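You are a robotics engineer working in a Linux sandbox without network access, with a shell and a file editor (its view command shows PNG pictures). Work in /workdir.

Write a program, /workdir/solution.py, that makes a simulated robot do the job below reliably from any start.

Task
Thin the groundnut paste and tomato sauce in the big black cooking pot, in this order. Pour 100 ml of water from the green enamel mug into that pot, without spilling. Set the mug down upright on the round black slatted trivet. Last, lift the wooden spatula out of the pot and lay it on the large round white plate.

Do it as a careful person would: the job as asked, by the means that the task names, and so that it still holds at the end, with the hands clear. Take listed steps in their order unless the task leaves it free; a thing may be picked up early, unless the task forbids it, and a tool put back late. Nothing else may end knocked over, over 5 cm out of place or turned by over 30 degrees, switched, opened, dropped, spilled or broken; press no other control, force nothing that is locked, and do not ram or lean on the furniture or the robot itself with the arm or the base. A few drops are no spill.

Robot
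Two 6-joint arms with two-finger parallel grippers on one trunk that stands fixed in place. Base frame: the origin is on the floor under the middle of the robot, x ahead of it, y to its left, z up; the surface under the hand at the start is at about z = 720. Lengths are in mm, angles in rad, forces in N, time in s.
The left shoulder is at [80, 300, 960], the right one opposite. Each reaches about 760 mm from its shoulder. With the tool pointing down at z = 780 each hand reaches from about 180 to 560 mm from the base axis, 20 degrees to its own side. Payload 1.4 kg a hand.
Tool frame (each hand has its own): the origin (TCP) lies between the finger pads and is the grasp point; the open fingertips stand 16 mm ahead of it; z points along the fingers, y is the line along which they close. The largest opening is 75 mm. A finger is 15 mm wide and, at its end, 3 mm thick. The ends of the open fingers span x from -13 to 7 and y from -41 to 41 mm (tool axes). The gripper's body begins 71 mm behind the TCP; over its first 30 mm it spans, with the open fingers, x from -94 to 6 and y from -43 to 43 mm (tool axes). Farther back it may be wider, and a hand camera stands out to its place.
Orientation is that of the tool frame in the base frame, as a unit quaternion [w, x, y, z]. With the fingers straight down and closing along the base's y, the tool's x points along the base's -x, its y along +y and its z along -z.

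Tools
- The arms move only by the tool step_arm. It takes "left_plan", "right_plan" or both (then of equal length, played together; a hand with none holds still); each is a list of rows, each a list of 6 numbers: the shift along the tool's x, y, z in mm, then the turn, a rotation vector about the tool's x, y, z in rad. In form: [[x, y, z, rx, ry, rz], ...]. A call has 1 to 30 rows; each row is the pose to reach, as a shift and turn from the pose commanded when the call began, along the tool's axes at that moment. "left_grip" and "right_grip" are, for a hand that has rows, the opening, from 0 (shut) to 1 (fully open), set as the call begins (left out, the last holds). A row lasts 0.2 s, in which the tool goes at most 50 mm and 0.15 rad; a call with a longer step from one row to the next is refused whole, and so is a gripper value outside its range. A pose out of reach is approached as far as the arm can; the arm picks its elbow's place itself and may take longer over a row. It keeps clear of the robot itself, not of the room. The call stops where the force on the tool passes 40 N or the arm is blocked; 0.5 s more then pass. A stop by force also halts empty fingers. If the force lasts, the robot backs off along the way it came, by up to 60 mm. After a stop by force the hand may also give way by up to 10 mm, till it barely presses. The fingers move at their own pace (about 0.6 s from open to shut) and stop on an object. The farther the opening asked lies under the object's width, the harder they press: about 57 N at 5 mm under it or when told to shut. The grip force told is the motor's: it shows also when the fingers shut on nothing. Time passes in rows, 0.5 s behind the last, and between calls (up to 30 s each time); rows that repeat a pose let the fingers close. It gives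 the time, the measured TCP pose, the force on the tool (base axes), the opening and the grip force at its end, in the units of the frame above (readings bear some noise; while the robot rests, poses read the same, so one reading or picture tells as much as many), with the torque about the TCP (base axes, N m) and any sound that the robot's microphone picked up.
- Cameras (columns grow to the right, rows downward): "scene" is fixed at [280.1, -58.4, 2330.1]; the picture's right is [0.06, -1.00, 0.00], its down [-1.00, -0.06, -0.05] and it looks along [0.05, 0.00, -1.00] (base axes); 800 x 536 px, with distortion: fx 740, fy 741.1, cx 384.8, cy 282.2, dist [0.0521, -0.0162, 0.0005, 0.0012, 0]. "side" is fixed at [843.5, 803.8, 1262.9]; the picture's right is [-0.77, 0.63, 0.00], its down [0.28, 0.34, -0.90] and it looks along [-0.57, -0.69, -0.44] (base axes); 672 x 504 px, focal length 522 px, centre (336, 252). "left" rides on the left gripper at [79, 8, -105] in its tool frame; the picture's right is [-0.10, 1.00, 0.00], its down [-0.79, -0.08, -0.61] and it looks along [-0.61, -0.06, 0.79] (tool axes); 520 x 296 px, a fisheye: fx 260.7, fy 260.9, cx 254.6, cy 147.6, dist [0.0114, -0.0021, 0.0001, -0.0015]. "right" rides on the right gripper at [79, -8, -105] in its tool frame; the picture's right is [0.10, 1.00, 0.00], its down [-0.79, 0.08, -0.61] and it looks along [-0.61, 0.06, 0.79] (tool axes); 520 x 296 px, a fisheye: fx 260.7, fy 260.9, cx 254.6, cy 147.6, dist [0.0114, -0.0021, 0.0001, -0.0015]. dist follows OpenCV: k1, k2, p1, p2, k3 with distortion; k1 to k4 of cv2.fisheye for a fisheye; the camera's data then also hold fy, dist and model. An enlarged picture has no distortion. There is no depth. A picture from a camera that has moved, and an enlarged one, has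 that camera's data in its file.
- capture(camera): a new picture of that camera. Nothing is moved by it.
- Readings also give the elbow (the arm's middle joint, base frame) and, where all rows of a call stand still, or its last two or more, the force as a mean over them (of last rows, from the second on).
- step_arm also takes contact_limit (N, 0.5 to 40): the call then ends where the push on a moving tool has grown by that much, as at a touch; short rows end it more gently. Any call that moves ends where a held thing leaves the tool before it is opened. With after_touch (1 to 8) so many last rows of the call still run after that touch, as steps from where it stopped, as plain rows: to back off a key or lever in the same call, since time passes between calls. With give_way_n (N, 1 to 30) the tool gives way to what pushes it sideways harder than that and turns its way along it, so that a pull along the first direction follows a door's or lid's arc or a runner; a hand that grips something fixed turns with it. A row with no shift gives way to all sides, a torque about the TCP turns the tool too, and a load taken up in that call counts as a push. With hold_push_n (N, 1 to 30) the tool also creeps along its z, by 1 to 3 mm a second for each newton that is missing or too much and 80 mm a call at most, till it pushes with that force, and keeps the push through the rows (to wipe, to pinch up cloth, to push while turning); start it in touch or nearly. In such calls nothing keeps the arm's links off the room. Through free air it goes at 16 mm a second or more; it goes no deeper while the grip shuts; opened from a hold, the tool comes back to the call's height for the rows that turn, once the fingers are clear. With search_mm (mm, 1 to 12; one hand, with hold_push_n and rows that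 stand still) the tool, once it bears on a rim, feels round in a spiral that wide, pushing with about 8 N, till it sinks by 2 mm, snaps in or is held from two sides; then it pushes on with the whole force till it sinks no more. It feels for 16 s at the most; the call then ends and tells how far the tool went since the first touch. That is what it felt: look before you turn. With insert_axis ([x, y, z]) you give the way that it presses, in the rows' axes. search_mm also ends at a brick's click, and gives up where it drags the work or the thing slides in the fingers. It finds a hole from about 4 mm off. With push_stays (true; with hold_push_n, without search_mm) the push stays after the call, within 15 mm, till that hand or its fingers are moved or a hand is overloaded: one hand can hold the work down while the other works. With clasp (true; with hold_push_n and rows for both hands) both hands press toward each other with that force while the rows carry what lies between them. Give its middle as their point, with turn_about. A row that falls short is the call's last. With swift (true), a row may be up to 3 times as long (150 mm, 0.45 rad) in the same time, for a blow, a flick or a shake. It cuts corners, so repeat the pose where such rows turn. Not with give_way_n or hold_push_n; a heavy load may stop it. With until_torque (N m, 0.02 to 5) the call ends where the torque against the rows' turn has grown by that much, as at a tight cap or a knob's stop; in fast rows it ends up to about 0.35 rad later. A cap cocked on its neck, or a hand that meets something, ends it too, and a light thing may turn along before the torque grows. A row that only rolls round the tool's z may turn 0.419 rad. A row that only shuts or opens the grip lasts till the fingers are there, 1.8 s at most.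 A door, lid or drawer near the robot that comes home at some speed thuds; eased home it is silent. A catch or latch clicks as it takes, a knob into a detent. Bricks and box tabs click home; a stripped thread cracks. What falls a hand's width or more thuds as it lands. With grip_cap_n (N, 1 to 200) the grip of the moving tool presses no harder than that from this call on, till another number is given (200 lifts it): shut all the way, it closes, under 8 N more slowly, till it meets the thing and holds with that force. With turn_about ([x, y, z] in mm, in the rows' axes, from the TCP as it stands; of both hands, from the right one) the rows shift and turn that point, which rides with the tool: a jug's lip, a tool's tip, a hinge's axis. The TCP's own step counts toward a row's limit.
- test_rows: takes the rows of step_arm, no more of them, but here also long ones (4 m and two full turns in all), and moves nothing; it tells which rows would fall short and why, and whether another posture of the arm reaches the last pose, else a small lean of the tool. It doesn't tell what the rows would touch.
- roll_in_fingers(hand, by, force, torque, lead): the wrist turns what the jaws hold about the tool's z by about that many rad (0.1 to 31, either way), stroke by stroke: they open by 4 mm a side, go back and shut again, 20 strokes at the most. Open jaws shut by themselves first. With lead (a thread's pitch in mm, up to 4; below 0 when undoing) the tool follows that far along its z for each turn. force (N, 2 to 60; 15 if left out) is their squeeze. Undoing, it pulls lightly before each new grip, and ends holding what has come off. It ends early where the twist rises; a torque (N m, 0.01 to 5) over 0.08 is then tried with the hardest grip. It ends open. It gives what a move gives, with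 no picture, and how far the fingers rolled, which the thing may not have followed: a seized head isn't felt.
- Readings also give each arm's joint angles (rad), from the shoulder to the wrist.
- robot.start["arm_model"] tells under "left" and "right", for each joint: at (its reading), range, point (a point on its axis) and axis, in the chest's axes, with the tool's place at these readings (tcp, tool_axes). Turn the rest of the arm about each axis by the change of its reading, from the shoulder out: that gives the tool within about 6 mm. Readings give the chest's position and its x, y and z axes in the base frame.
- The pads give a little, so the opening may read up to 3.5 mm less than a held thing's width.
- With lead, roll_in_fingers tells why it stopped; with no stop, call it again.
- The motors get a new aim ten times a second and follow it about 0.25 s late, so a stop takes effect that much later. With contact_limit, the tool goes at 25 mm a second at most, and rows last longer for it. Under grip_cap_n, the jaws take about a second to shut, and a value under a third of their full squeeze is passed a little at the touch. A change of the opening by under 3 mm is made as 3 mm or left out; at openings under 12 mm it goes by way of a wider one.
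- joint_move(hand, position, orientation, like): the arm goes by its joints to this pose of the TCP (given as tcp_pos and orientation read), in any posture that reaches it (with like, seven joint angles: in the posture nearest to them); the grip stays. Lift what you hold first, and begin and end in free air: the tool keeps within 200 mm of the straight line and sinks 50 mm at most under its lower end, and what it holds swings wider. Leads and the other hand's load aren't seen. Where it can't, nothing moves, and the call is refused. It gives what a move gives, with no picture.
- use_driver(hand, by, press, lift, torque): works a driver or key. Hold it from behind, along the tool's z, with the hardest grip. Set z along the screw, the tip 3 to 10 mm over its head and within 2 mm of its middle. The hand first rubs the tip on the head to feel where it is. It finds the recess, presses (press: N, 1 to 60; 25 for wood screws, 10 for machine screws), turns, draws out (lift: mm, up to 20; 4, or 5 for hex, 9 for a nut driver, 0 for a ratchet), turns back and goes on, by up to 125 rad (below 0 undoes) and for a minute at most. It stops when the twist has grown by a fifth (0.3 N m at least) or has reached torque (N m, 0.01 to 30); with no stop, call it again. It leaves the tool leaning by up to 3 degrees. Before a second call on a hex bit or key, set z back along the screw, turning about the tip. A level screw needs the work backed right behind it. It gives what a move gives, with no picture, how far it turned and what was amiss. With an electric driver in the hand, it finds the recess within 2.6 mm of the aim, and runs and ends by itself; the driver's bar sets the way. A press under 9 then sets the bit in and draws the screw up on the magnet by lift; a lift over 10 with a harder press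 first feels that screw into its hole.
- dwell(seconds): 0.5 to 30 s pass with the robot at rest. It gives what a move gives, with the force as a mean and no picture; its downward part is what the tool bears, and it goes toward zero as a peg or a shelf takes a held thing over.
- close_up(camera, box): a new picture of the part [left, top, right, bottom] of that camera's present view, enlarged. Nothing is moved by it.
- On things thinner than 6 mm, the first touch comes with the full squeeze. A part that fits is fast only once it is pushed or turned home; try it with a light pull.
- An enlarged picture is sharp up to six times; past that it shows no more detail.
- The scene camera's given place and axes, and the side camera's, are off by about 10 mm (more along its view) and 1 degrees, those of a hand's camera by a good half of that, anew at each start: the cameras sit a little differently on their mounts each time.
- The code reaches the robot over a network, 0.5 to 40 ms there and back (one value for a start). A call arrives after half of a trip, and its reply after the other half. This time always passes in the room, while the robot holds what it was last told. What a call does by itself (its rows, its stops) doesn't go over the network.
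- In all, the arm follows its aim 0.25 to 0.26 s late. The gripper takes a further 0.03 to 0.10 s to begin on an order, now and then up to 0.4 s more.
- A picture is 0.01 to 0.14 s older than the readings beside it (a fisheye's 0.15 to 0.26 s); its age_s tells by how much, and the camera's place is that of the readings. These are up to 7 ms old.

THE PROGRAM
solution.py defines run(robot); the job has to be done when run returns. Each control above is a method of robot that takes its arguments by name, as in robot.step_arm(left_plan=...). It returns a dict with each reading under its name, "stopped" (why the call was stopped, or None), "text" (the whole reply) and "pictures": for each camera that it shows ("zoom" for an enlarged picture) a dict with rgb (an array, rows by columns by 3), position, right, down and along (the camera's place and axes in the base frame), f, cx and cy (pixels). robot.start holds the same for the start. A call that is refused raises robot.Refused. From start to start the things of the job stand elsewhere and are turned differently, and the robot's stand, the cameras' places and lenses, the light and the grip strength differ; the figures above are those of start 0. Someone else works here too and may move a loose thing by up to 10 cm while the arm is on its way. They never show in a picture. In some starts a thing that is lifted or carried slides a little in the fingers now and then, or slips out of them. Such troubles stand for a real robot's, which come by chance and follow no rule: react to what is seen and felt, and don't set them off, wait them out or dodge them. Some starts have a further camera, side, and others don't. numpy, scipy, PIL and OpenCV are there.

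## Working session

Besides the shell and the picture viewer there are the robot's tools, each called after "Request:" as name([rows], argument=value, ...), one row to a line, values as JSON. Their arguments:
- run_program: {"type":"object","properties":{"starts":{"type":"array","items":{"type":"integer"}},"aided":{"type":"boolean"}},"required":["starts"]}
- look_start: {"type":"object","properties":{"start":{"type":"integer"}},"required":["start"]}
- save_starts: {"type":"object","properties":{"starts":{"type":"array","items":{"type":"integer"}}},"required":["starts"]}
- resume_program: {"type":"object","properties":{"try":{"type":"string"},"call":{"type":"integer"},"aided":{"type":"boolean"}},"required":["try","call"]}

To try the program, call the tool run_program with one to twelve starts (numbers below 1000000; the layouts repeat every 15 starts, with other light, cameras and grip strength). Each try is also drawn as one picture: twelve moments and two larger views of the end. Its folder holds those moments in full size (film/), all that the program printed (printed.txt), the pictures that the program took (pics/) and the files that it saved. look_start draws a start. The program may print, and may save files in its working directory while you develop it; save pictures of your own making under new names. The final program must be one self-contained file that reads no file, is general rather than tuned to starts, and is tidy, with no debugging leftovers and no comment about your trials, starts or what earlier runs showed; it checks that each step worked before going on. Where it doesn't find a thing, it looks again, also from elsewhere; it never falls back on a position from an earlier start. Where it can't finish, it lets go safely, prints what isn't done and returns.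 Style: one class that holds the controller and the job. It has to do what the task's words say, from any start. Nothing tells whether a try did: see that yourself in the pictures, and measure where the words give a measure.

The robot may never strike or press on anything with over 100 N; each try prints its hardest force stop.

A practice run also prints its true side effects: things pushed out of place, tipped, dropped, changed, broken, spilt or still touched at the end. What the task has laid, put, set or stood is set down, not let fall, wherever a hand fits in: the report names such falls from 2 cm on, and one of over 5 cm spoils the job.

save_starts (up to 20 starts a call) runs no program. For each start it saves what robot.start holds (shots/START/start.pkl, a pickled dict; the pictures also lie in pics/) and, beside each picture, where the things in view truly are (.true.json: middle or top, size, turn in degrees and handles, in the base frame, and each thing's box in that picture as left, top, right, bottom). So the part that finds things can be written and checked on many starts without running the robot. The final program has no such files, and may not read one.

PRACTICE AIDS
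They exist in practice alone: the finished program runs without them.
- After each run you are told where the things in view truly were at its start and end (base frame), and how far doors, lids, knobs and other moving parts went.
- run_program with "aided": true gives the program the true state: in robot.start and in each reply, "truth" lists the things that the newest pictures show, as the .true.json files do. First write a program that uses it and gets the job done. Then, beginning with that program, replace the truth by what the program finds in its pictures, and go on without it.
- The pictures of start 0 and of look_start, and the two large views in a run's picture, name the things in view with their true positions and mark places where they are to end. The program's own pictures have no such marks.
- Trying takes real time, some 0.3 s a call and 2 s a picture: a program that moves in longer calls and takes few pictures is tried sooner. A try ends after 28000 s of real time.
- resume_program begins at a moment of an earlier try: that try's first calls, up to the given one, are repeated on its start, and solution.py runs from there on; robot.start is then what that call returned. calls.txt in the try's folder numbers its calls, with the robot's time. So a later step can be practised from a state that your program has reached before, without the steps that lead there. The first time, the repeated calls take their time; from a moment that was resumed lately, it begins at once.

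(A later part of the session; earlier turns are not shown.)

View /workdir/view/sc0.png

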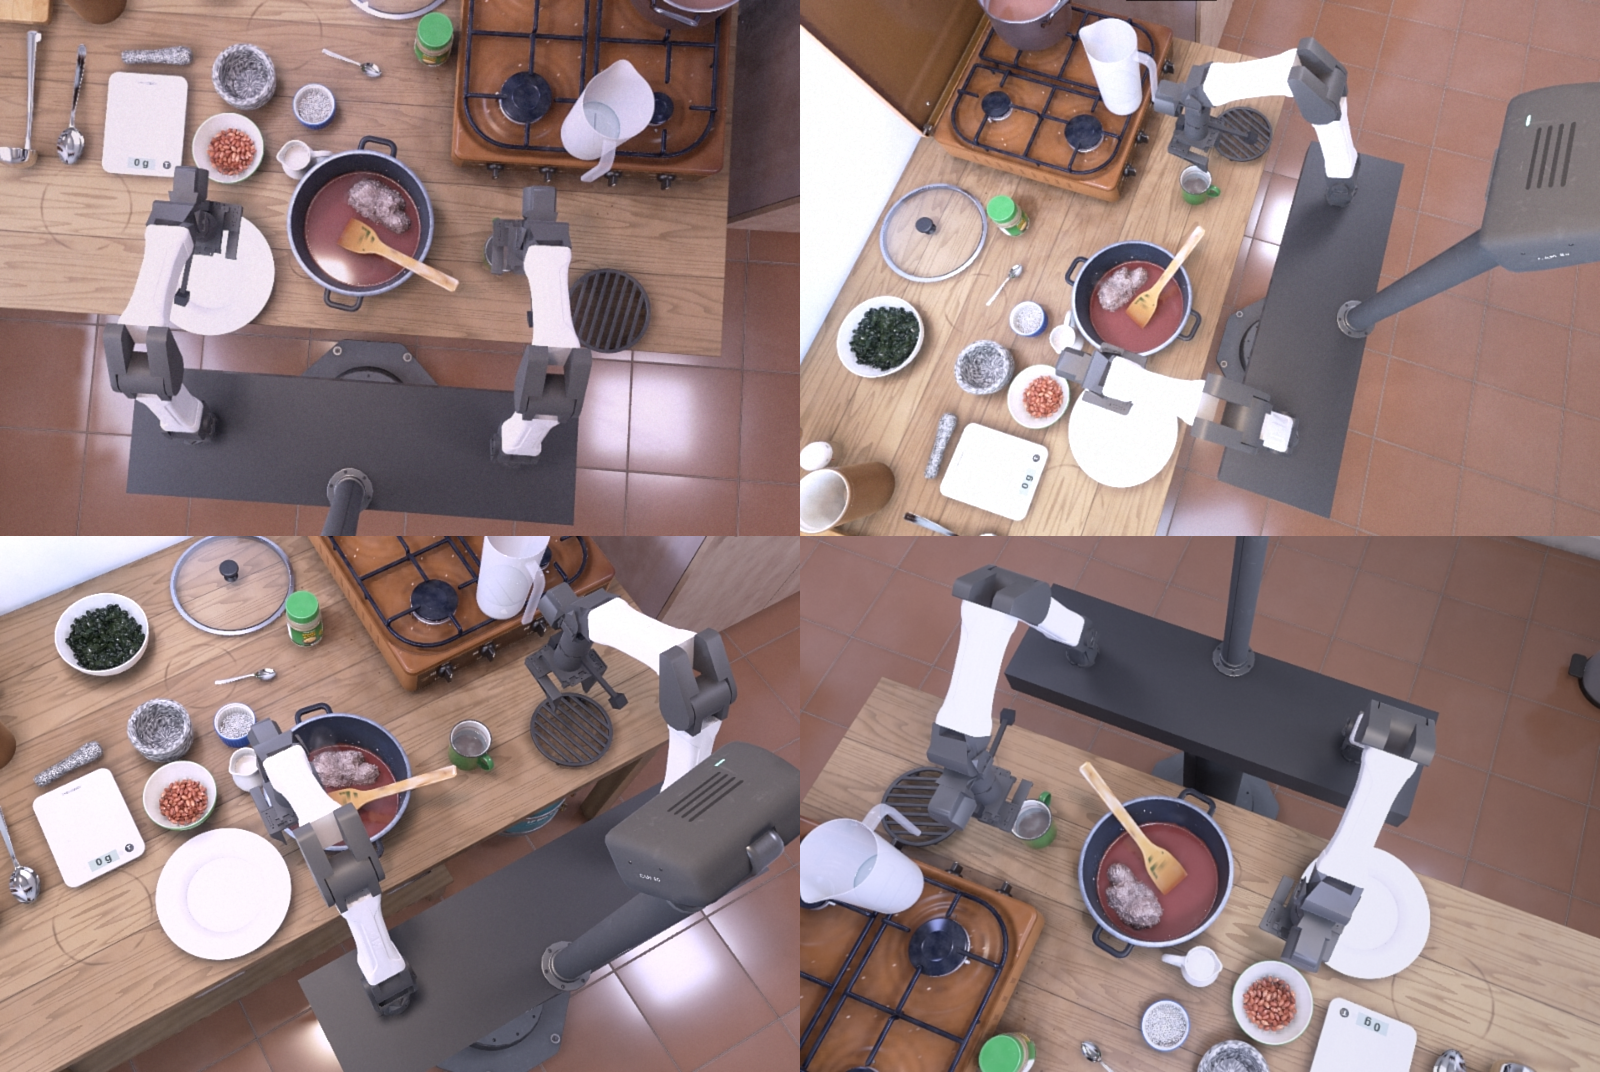

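View /workdir/view/sc1.png

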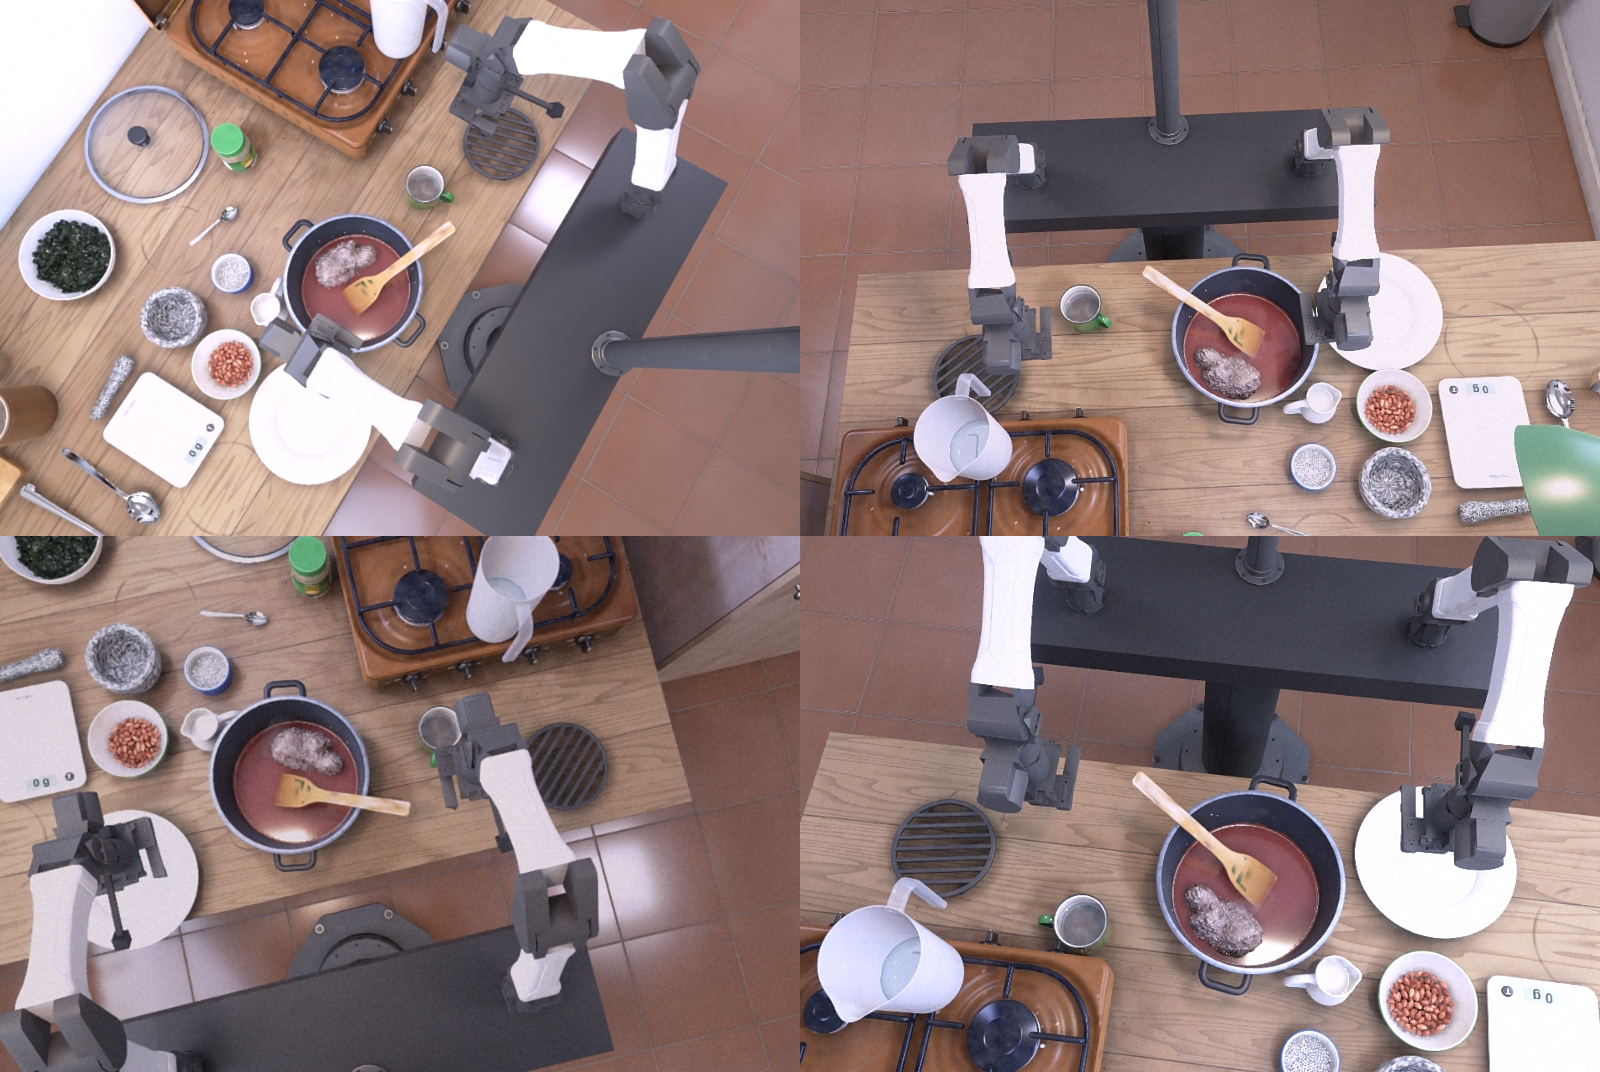

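View /workdir/view/sc2.png

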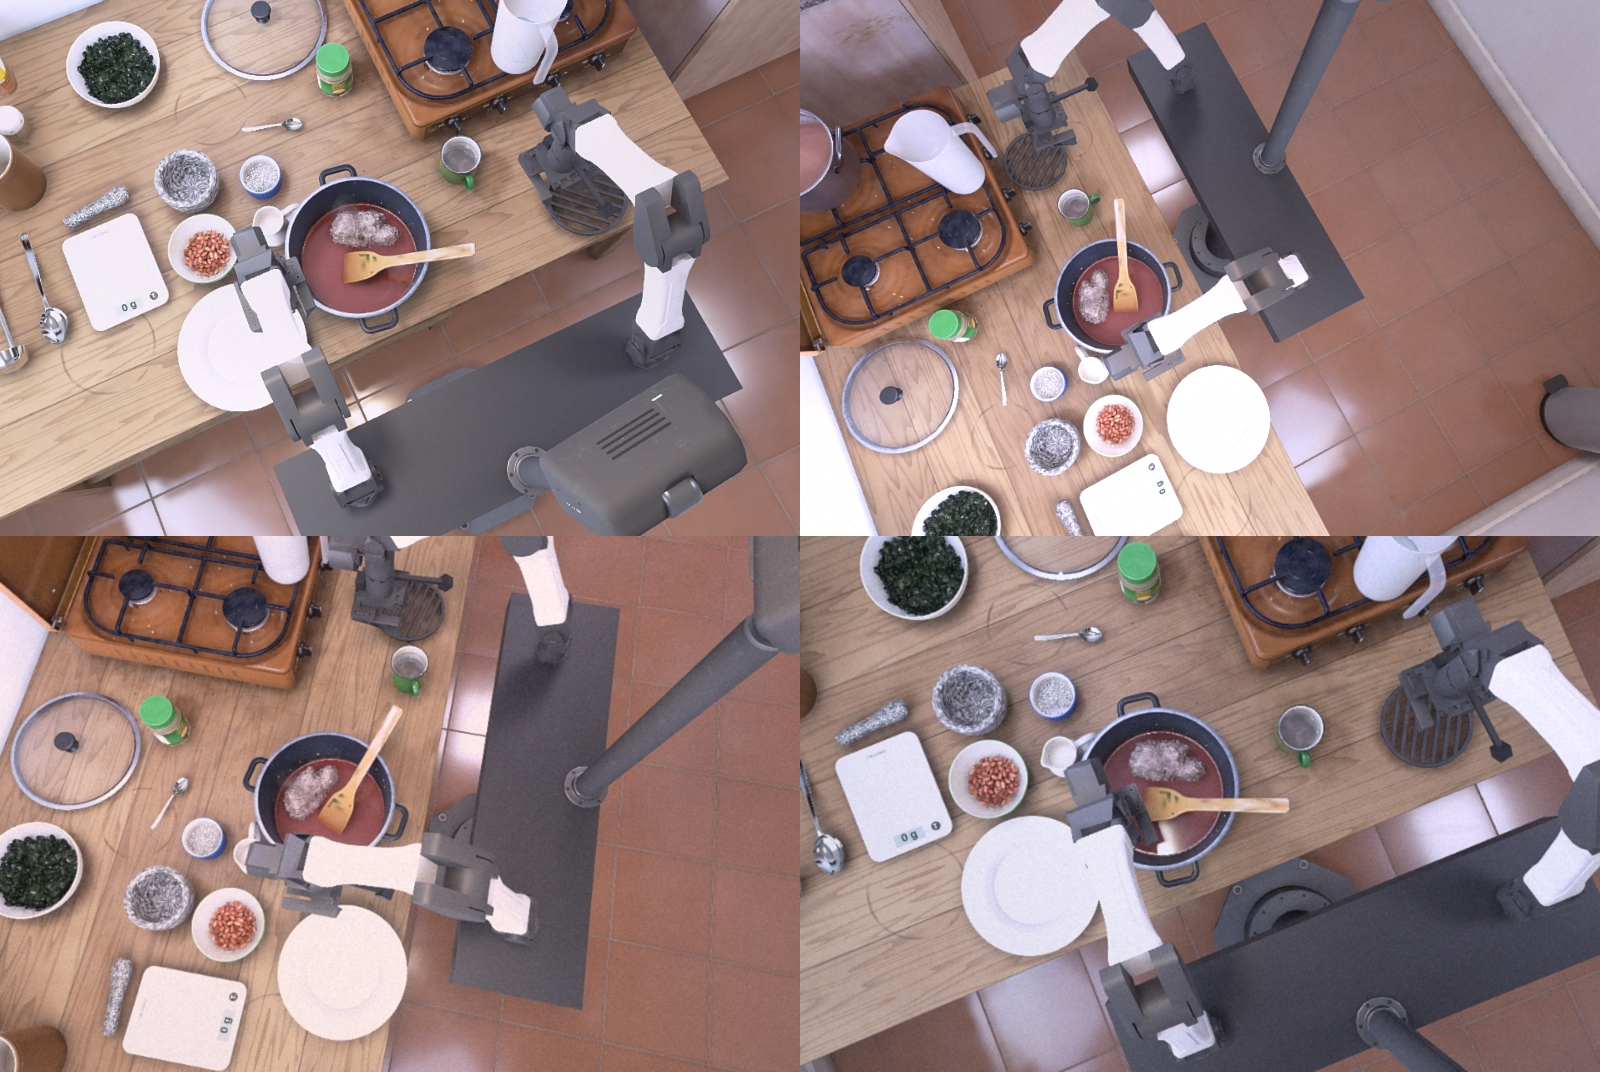

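```bash
cd /workdir; cat > solution.py <<'E'
import numpy as np, cv2, pickle
from scipy.spatial.transform import Rotation as Rot
def proj(p, X):
    d=np.asarray(X,float)-p['position']
    c=np.array([d@p['right'],d@p['down'],d@p['along']])
    if p.get('model')=='fisheye':
        r=np.hypot(c[0],c[1]); th=np.arctan2(r,c[2])
        return p['cx']+p['f']*th*c[0]/r, p['cy']+p['f']*th*c[1]/r
    return p['cx']+p['f']*c[0]/c[2], p['cy']+p['f']*c[1]/c[2]
def show(r):
    print({k:v for k,v in r.items() if k not in('pictures','arm_model','truth')})
    for c,p in r.get('pictures',{}).items(): print('  PIC',c,{a:(b if a!='rgb' else b.shape) for a,b in p.items()})
def run(robot):
    print([a for a in dir(robot) if not a.startswith('_')])
    s=robot.start
    print(s['truth'])
    T={t['name']:t for t in s['truth'] if 'centre' in t}
    mug=np.array(T['enamel mug']['centre'])
    u,v=proj(s['pictures']['scene'],mug)
    r=robot.close_up(camera='scene',box=[int(u-45),int(v-45),int(u+45),int(v+45)]); show(r)
    print(r.get('truth'))
    u,v=proj(s['pictures']['side'],mug)
    r=robot.close_up(camera='side',box=[int(u-45),int(v-45),int(u+45),int(v+45)]); show(r)
    r=robot.step_arm(right_plan=[[0,0,-20,0,0,0],[0,0,-40,0,0,0]]); show(r)
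    r=robot.test_rows(right_plan=[[0,0,-20,0,0,0],[-500,0,-40,0,0,0]]); show(r)
    p=np.array(r.get('right_tcp_pos',[397,-300,925]))
    d=mug+[20,0,100]-p
    l=np.array([-d[0],d[1],-d[2]])
    r=robot.step_arm(right_plan=[list(np.array([l[0],l[1],0])*k/6)+[0,0,0] for k in range(1,7)]); show(r)
    r=robot.step_arm(right_plan=[[0,0,l[2]*k/3,0,0,0] for k in range(1,4)]); show(r)
    r=robot.capture(camera='right'); show(r)
    u,v=proj(r['pictures']['right'],mug+[0,0,30])
    r=robot.close_up(camera='right',box=[int(u-90),max(0,int(v-90)),int(u+90),int(v+90)]); show(r)
    r=robot.dwell(seconds=1); show(r)
E
```

```text
(no output)
```

Request:
run_program(starts=[2], aided=true)

```text
start 2: the program ran to its end; ended at 5 s after 9 calls; force stops 0; side effects: none; picture: runs/002_start2/film.png
truly, at the start (base frame, mm): enamel mug middle [429.0, -110.0, 760.0], turned -170.0 degrees; black cooking pot middle [480.0, 187.0, 780.0], turned 180.0 degrees; trivet top [380.0, -336.0, 738.0], turned 15.0 degrees; wooden spatula middle [420.0, 114.0, 816.0], turned 64.0 degrees; dinner plate middle [410.0, 487.0, 732.0], turned 180.0 degrees; trivet middle [380.0, -336.0, 729.0], turned 15.0 degrees; groundnut paste middle [533.0, 147.0, 743.0]; milk jug middle [615.0, 312.0, 770.0], turned -80.0 degrees; back left ring knob middle [617.0, -265.0, 767.0], turned to 0.0 degrees (shut 0.0, open 160.0); back right ring knob middle [617.0, -400.0, 767.0], turned to 0.0 degrees (shut 0.0, open 160.0); plastic jug middle [670.0, -323.0, 937.0], turned -4.0 degrees; front left ring knob middle [617.0, -155.0, 767.0], turned to 0.0 degrees (shut 0.0, open 160.0); groundnut bowl middle [625.0, 477.0, 754.0], turned 180.0 degrees; front right ring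 knob middle [617.0, -510.0, 767.0], turned to 0.0 degrees (shut 0.0, open 160.0); right table drawer middle [484.0, 130.0, 616.0], slid to -0.0 (shut 0.0, open 320.0); salt dish middle [735.0, 307.0, 743.0], turned 180.0 degrees
truly, at the end (base frame, mm): enamel mug middle [429.0, -110.0, 760.0], turned -170.0 degrees; black cooking pot middle [480.0, 187.0, 780.0], turned 180.0 degrees; trivet top [380.0, -336.0, 738.0], turned 15.0 degrees; wooden spatula middle [420.0, 114.0, 816.0], turned 64.0 degrees; dinner plate middle [410.0, 487.0, 732.0], turned 180.0 degrees; front left ring knob middle [617.0, -155.0, 767.0], turned to 0.0 degrees (shut 0.0, open 160.0); groundnut paste middle [533.0, 147.0, 743.0]; milk jug middle [615.0, 312.0, 770.0], turned -80.0 degrees; back left ring knob middle [617.0, -265.0, 767.0], turned to 0.0 degrees (shut 0.0, open 160.0); trivet middle [380.0, -336.0, 729.0], turned 15.0 degrees; groundnut bowl middle [625.0, 477.0, 754.0], turned 180.0 degrees; plastic jug middle [670.0, -323.0, 937.0], turned -4.0 degrees; large burner cap middle [758.0, -199.0, 830.0], turned -180.0 degrees; right table drawer middle [484.0, 130.0, 616.0], slid to -0.0 (shut 0.0, open 320.0); back right ring knob middle [617.0, -400.0, 767.0], turned to 0.0 degrees (shut 0.0, open 160.0); salt dish middle [735.0, 307.0, 743.0], turned 180.0 degrees
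truly, parts that move: back left ring knob turns from 0 (shut) to 160 (open) degrees: 0 at the start, 0 to 0 on the way, 0 at the end; back right ring knob turns from 0 (shut) to 160 (open) degrees: 0 at the start, 0 to 0 on the way, 0 at the end; front left ring knob turns from 0 (shut) to 160 (open) degrees: 0 at the start, 0 to 0 on the way, 0 at the end; front right ring knob turns from 0 (shut) to 160 (open) degrees: 0 at the start, 0 to 0 on the way, 0 at the end; right table drawer slides from 0 (shut) to 320 (open) mm: -0 at the start, -0 to -0 on the way, -0 at the end
 0.0, 1.0]]}
{'stopped': None, 'text': 'taken', 'taken': ''}
  PIC right {'position': array([ 369.5, -117.2,  966.5]), 'right': array([-1.087e-01,  9.941e-01,  9.000e-04]), 'down': array([0.7826, 0.085 , 0.6166]), 'along': array([ 0.6128,  0.0678, -0.7872]), 'f': 260.7, 'cx': 254.6, 'cy': 147.6, 'fy': 260.9, 'dist': array([ 0.0114, -0.0021,  0.0001, -0.0015]), 'model': 'fisheye', 'age_s': 0.198, 'rgb': (296, 520, 3)}
{'stopped': None, 'text': '2.47 times; it has an f, cx and cy of its own', '2.47 times; it has an f, cx and cy of its own': ''}
  PIC zoom {'position': array([ 369.4, -117.2,  966.5]), 'right': array([-1.087e-01,  9.941e-01,  9.000e-04]), 'down': array([0.7826, 0.085 , 0.6166]), 'along': array([ 0.6128,  0.0678, -0.7872]), 'f': 643.4, 'cx': 258.5, 'cy': 471.1, 'age_s': 0.174, 'rgb': (520, 520, 3)}
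{'stopped': None, 'text': 't: 5.3\nleft_tcp_pos: [398.5, 299.0, 885.0]\nleft_orientation: [0.004, 0.004, 1.0, 0.002]\nleft_wrist_force: [0.2, -0.3, 1.2]\nleft_mean force: [-0.16, 0.03, 0.01]\nleft_wrist_torque: [0.01, -0.01, 0.0]\nleft_opening: 75.0\nleft_grip_force: 0.0\nleft_joint angles: [0.005, 0.466, 0.0, 1.627, 1.042, 1.574, -0.003]\nleft_elbow: [198.9, 299.0, 1196.2]\nright_tcp_pos: [447.0, -109.0, 864.5]\nright_orientation: [0.003, -0.006, 1.0, 0.001]\nright_wrist_force: [0.0, 0.4, 1.3]\nright_mean force: [-0.6, -0.52, 1.52]\nright_wrist_torque: [0.0, 0.04, 0.05]\nright_opening: 75.0\nright_grip_force: 0.1\nright_joint angles: [0.419, 0.857, 0.0, 1.063, 1.216, 1.571, 0.407]\nright_elbow: [261.0, -211.0, 1133.0]\nchest position: [-0.0, 0.1, 960.0]\nchest axes: [[1.0, 0.0, 0.0], [0.0, 1.0, 0.0], [0.0, 0.0, 1.0]]', 't': 5.3, 'left_tcp_pos': [398.5, 299.0, 885.0], 'left_orientation': [0.004, 0.004, 1.0, 0.002], 'left_wrist_force': [0.2, -0.3, 1.2], 'left_mean force': [-0.16, 0.03, 0.01], 'left_wrist_torque': [0.01, -0.01, 0.0], 'left_opening': 75.0, 'left_grip_force': 0.0, 'left_joint angles': [0.005, 0.466, 0.0, 1.627, 1.042, 1.574, -0.003], 'left_elbow': [198.9, 299.0, 1196.2], 'right_tcp_pos': [447.0, -109.0, 864.5], 'right_orientation': [0.003, -0.006, 1.0, 0.001], 'right_wrist_force': [0.0, 0.4, 1.3], 'right_mean force': [-0.6, -0.52, 1.52], 'right_wrist_torque': [0.0, 0.04, 0.05], 'right_opening': 75.0, 'right_grip_force': 0.1, 'right_joint angles': [0.419, 0.857, 0.0, 1.063, 1.216, 1.571, 0.407], 'right_elbow': [261.0, -211.0, 1133.0], 'chest position': [-0.0, 0.1, 960.0], 'chest axes': [[1.0, 0.0, 0.0], [0.0, 1.0, 0.0], [0.0, 0.0, 1.0]]}
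```

```bash
cd /workdir; ls -R runs/002_start2; cat runs/002_start2/calls.txt; cut -c1-900 runs/002_start2/printed.txt | head -30
```

```text
runs/002_start2:
calls.txt
film
film.png
pics
printed.txt
solution.py

runs/002_start2/film:
00_0s.png
01_0s.png
02_0s.png
03_5s.png
04_5s.png
05_5s.png
06_5s.png
07_5s.png
08_5s.png
09_5s.png
10_5s.png
11_5s.png

runs/002_start2/pics:
000_left.json
000_left.png
000_right.json
000_right.png
000_scene.json
000_scene.png
000_side.json
000_side.png
001_zoom.json
001_zoom.png
002_zoom.json
002_zoom.png
007_right.json
007_right.png
008_zoom.json
008_zoom.png
1 0.1 s close_up
2 0.1 s close_up
3 1.0 s step_arm
4 1.0 s test_rows
5 2.7 s step_arm
6 3.8 s step_arm
7 3.8 s capture
8 3.8 s close_up
9 5.3 s dwell
['Refused', 'start']
[{'name': 'enamel mug', 'centre': [429.0, -110.0, 760.0], 'size': [118.0, 86.0, 80.0], 'yaw': -170.0, 'tilt': 0, 'foot_top_z': [720.0, 800.0], 'handles': [[373.0, -120.0, 771.0]]}, {'name': 'black cooking pot', 'centre': [480.0, 187.0, 780.0], 'size': [362.0, 286.0, 120.0], 'yaw': 180.0, 'tilt': 0, 'foot_top_z': [720.0, 840.0]}, {'name': 'trivet', 'top': [380.0, -336.0, 738.0], 'size': [122.0, 122.0], 'yaw': 15.0}, {'name': 'wooden spatula', 'centre': [420.0, 114.0, 816.0], 'size': [330.0, 67.0, 8.0], 'yaw': 64.0, 'tilt': 34, 'foot_top_z': [721.0, 911.0]}, {'name': 'dinner plate', 'centre': [410.0, 487.0, 732.0], 'size': [270.0, 266.0, 25.0], 'yaw': 180.0, 'tilt': 0, 'foot_top_z': [720.0, 745.0]}, {'name': 'trivet', 'centre': [380.0, -336.0, 729.0], 'size': [180.0, 180.0, 18.0], 'yaw': 15.0, 'tilt': 0, 'foot_top_z': [720.0, 738.0]}, {'name': 'groundnut paste', 'centre': [533.0, 147.0, 74
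{'stopped': None, 'text': '5.99 times; it has an f, cx and cy of its own', '5.99 times; it has an f, cx and cy of its own': ''}
  PIC zoom {'position': array([ -61.5,  391.8, 2213.2]), 'right': array([-0.4826, -0.8758,  0.    ]), 'down': array([-0.8215,  0.4527, -0.3466]), 'along': array([ 0.3036, -0.1673, -0.938 ]), 'f': 4430.8, 'cx': -156.9, 'cy': 622.4, 'age_s': 0.053, 'rgb': (538, 800, 3)}
[{'name': 'enamel mug', 'centre': [429.0, -110.0, 760.0], 'size': [118.0, 86.0, 80.0], 'yaw': -170.0, 'tilt': 0, 'foot_top_z': [720.0, 800.0], 'handles': [[373.0, -120.0, 771.0]]}, {'name': 'black cooking pot', 'centre': [480.0, 187.0, 780.0], 'size': [362.0, 286.0, 120.0], 'yaw': 180.0, 'tilt': 0, 'foot_top_z': [720.0, 840.0]}, {'name': 'trivet', 'top': [380.0, -336.0, 738.0], 'size': [122.0, 122.0], 'yaw': 15.0}, {'name': 'wooden spatula', 'centre': [420.0, 114.0, 816.0], 'size': [330.0, 67.0, 8.0], 'yaw': 64.0, 'tilt': 34, 'foot_top_z': [721.0, 911.0]}, {'name': 'dinner plate', 'centre': [410.0, 487.0, 732.0], 'size': [270.0, 266.0, 25.0], 'yaw': 180.0, 'tilt': 0, 'foot_top_z': [720.0, 745.0]}, {'name': 'trivet', 'centre': [380.0, -336.0, 729.0], 'size': [180.0, 180.0, 18.0], 'yaw': 15.0, 'tilt': 0, 'foot_top_z': [720.0, 738.0]}, {'name': 'groundnut paste', 'centre': [533.0, 147.0, 74
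{'stopped': None, 'text': '5.60 times; it has an f, cx and cy of its own', '5.60 times; it has an f, cx and cy of its own': ''}
  PIC zoom {'position': array([1060.2,  833.8, 1197.4]), 'right': array([-0.6639,  0.7479,  0.    ]), 'down': array([ 0.2622,  0.2327, -0.9365]), 'along': array([-0.7004, -0.6217, -0.3506]), 'f': 3143.2, 'cx': 1103.2, 'cy': 190.4, 'age_s': 0.084, 'rgb': (504, 672, 3)}
{'stopped': None, 'text': "t: 1.0\nleft_tcp_pos: [398.5, 299.0, 884.9]\nleft_orientation: [0.004, 0.004, 1.0, 0.002]\nleft_wrist_force: [0.5, -0.1, 0.2]\nleft_wrist_torque: [-0.04, -0.01, -0.02]\nleft_opening: 75.0\nleft_grip_force: 0.0\nleft_joint angles: [0.005, 0.466, 0.0, 1.627, 1.042, 1.574, -0.003]\nleft_elbow: [198.9, 299.0, 1196.2]\nright_tcp_pos: [393.7, -300.0, 919.2]\nright_orientation: [-0.011, -0.004, 1.0, -0.002]\nright_wrist_force: [0.1, 0.2, -2.9]\nright_wrist_torque: [0.02, -0.04, -0.01]\nright_opening: 75.0\nright_grip_force: 0.1\nright_joint angles: [0.003, 0.445, 0.0, 1.524, 1.194, 1.576, -0.003]\nright_elbow: [193.9, -298.9, 1198.2]\nright joints allow a turn about the tool's z of: [2.094, -2.094]\nchest position: [-0.0, 0.1, 960.0]\nchest axes: [[1.0, 0.0, 0.0], [0.0, 1.0, 0.0], [0.0, 0.0, 1.0]]", 't': 1.0, 'left_tcp_pos': [398.5, 299.0, 884.9], 'left_orientation': 
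{'stopped': None, 'text': 'right hand would fall short: row 2 (row 2: joint 4 at its end (1 is at the shoulder); short by 417.0 mm and 0.0 rad; no clear posture reaches the last pose from here)', 'right hand would fall short': 'row 2 (row 2: joint 4 at its end (1 is at the shoulder); short by 417.0 mm and 0.0 rad; no clear posture reaches the last pose from here)'}
{'stopped': None, 'text': "t: 2.7\nleft_tcp_pos: [398.5, 299.0, 885.0]\nleft_orientation: [0.004, 0.004, 1.0, 0.002]\nleft_wrist_force: [-0.1, -0.1, 0.0]\nleft_wrist_torque: [0.0, 0.0, -0.01]\nleft_opening: 75.0\nleft_grip_force: 0.1\nleft_joint angles: [0.005, 0.466, 0.0, 1.627, 1.042, 1.574, -0.003]\nleft_elbow: [198.9, 299.0, 1196.2]\nright_tcp_pos: [445.6, -110.3, 926.8]\nright_orientation: [-0.001, -0.005, 1.0, -0.001]\nright_wrist_force: [-10.0, -5.4, -2.6]\nright_wrist_torque: [0.03, -0.07, 0.04]\nright_opening: 75.0\nright_grip_force: 0.1\nright_joint angles: [0.417, 0.864, 0.0, 0.806, 1.475, 1.571, 0.407]\nright_elbow: [262.0, -210.8, 1130.9]\nright joints allow a turn about the tool's z of: [1.571, -2.443]\nchest position: [-0.0, 0.1, 960.0]\nchest axes: [[1.0, 0.0, 0.0], [0.0, 1.0, 0.0], [0.0, 0.0, 1.0]]", 't': 2.7, 'left_tcp_pos': [398.5, 299.0, 885.0], 'left_orientation': [0
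{'stopped': None, 'text': "t: 3.8\nleft_tcp_pos: [398.5, 299.0, 885.0]\nleft_orientation: [0.004, 0.004, 1.0, 0.002]\nleft_wrist_force: [0.4, 0.4, 0.4]\nleft_wrist_torque: [0.03, 0.0, 0.01]\nleft_opening: 75.0\nleft_grip_force: 0.0\nleft_joint angles: [0.005, 0.466, 0.0, 1.627, 1.042, 1.574, -0.003]\nleft_elbow: [198.9, 299.0, 1196.2]\nright_tcp_pos: [447.1, -109.0, 864.5]\nright_orientation: [0.003, -0.006, 1.0, 0.001]\nright_wrist_force: [-0.6, -0.1, 1.8]\nright_wrist_torque: [-0.04, 0.07, 0.07]\nright_opening: 75.0\nright_grip_force: 0.1\nright_joint angles: [0.419, 0.857, 0.0, 1.063, 1.215, 1.571, 0.407]\nright_elbow: [261.0, -211.0, 1133.0]\nright joints allow a turn about the tool's z of: [1.571, -2.443]\nchest position: [-0.0, 0.1, 960.0]\nchest axes: [[1.0, 0.0, 0.0], [0.0, 1.0, 0.0], [0.0, 0.0, 1.0]]", 't': 3.8, 'left_tcp_pos': [398.5, 299.0, 885.0], 'left_orientation': [0.004, 
{'stopped': None, 'text': 'taken', 'taken': ''}
  PIC right {'position': array([ 369.5, -117.2,  966.5]), 'right': array([-1.087e-01,  9.941e-01,  9.000e-04]), 'down': array([0.7826, 0.085 , 0.6166]), 'along': array([ 0.6128,  0.0678, -0.7872]), 'f': 260.7, 'cx': 254.6, 'cy': 147.6, 'fy': 260.9, 'dist': array([ 0.0114, -0.0021,  0.0001, -0.0015]), 'model': 'fisheye', 'age_s': 0.198, 'rgb': (296, 520, 3)}
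{'stopped': None, 'text': '2.47 times; it has an f, cx and cy of its own', '2.47 times; it has an f, cx and cy of its own': ''}
  PIC zoom {'position': array([ 369.4, -117.2,  966.5]), 'right': array([-1.087e-01,  9.941e-01,  9.000e-04]), 'down': array([0.7826, 0.085 , 0.6166]), 'along': array([ 0.6128,  0.0678, -0.7872]), 'f': 643.4, 'cx': 258.5, 'cy': 471.1, 'age_s': 0.174, 'rgb': (520, 520, 3)}
{'stopped': None, 'text': 't: 5.3\nleft_tcp_pos: [398.5, 299.0, 885.0]\nleft_orientation: [0.004, 0.004, 1.0, 0.002]\nleft_wrist_force: [0.2, -0.3, 1.2]\nleft_mean force: [-0.16, 0.03, 0.01]\nleft_wrist_torque: [0.01, -0.01, 0.0]\nleft_opening: 75.0\nleft_grip_force: 0.0\nleft_joint angles: [0.005, 0.466, 0.0, 1.627, 1.042, 1.574, -0.003]\nleft_elbow: [198.9, 299.0, 1196.2]\nright_tcp_pos: [447.0, -109.0, 864.5]\nright_orientation: [0.003, -0.006, 1.0, 0.001]\nright_wrist_force: [0.0, 0.4, 1.3]\nright_mean force: [-0.6, -0.52, 1.52]\nright_wrist_torque: [0.0, 0.04, 0.05]\nright_opening: 75.0\nright_grip_force: 0.1\nright_joint angles: [0.419, 0.857, 0.0, 1.063, 1.216, 1.571, 0.407]\nright_elbow: [261.0, -211.0, 1133.0]\nchest position: [-0.0, 0.1, 960.0]\nchest axes: [[1.0, 0.0, 0.0], [0.0, 1.0, 0.0], [0.0, 0.0, 1.0]]', 't': 5.3, 'left_tcp_pos': [398.5, 299.0, 885.0], 'left_orientation':
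```

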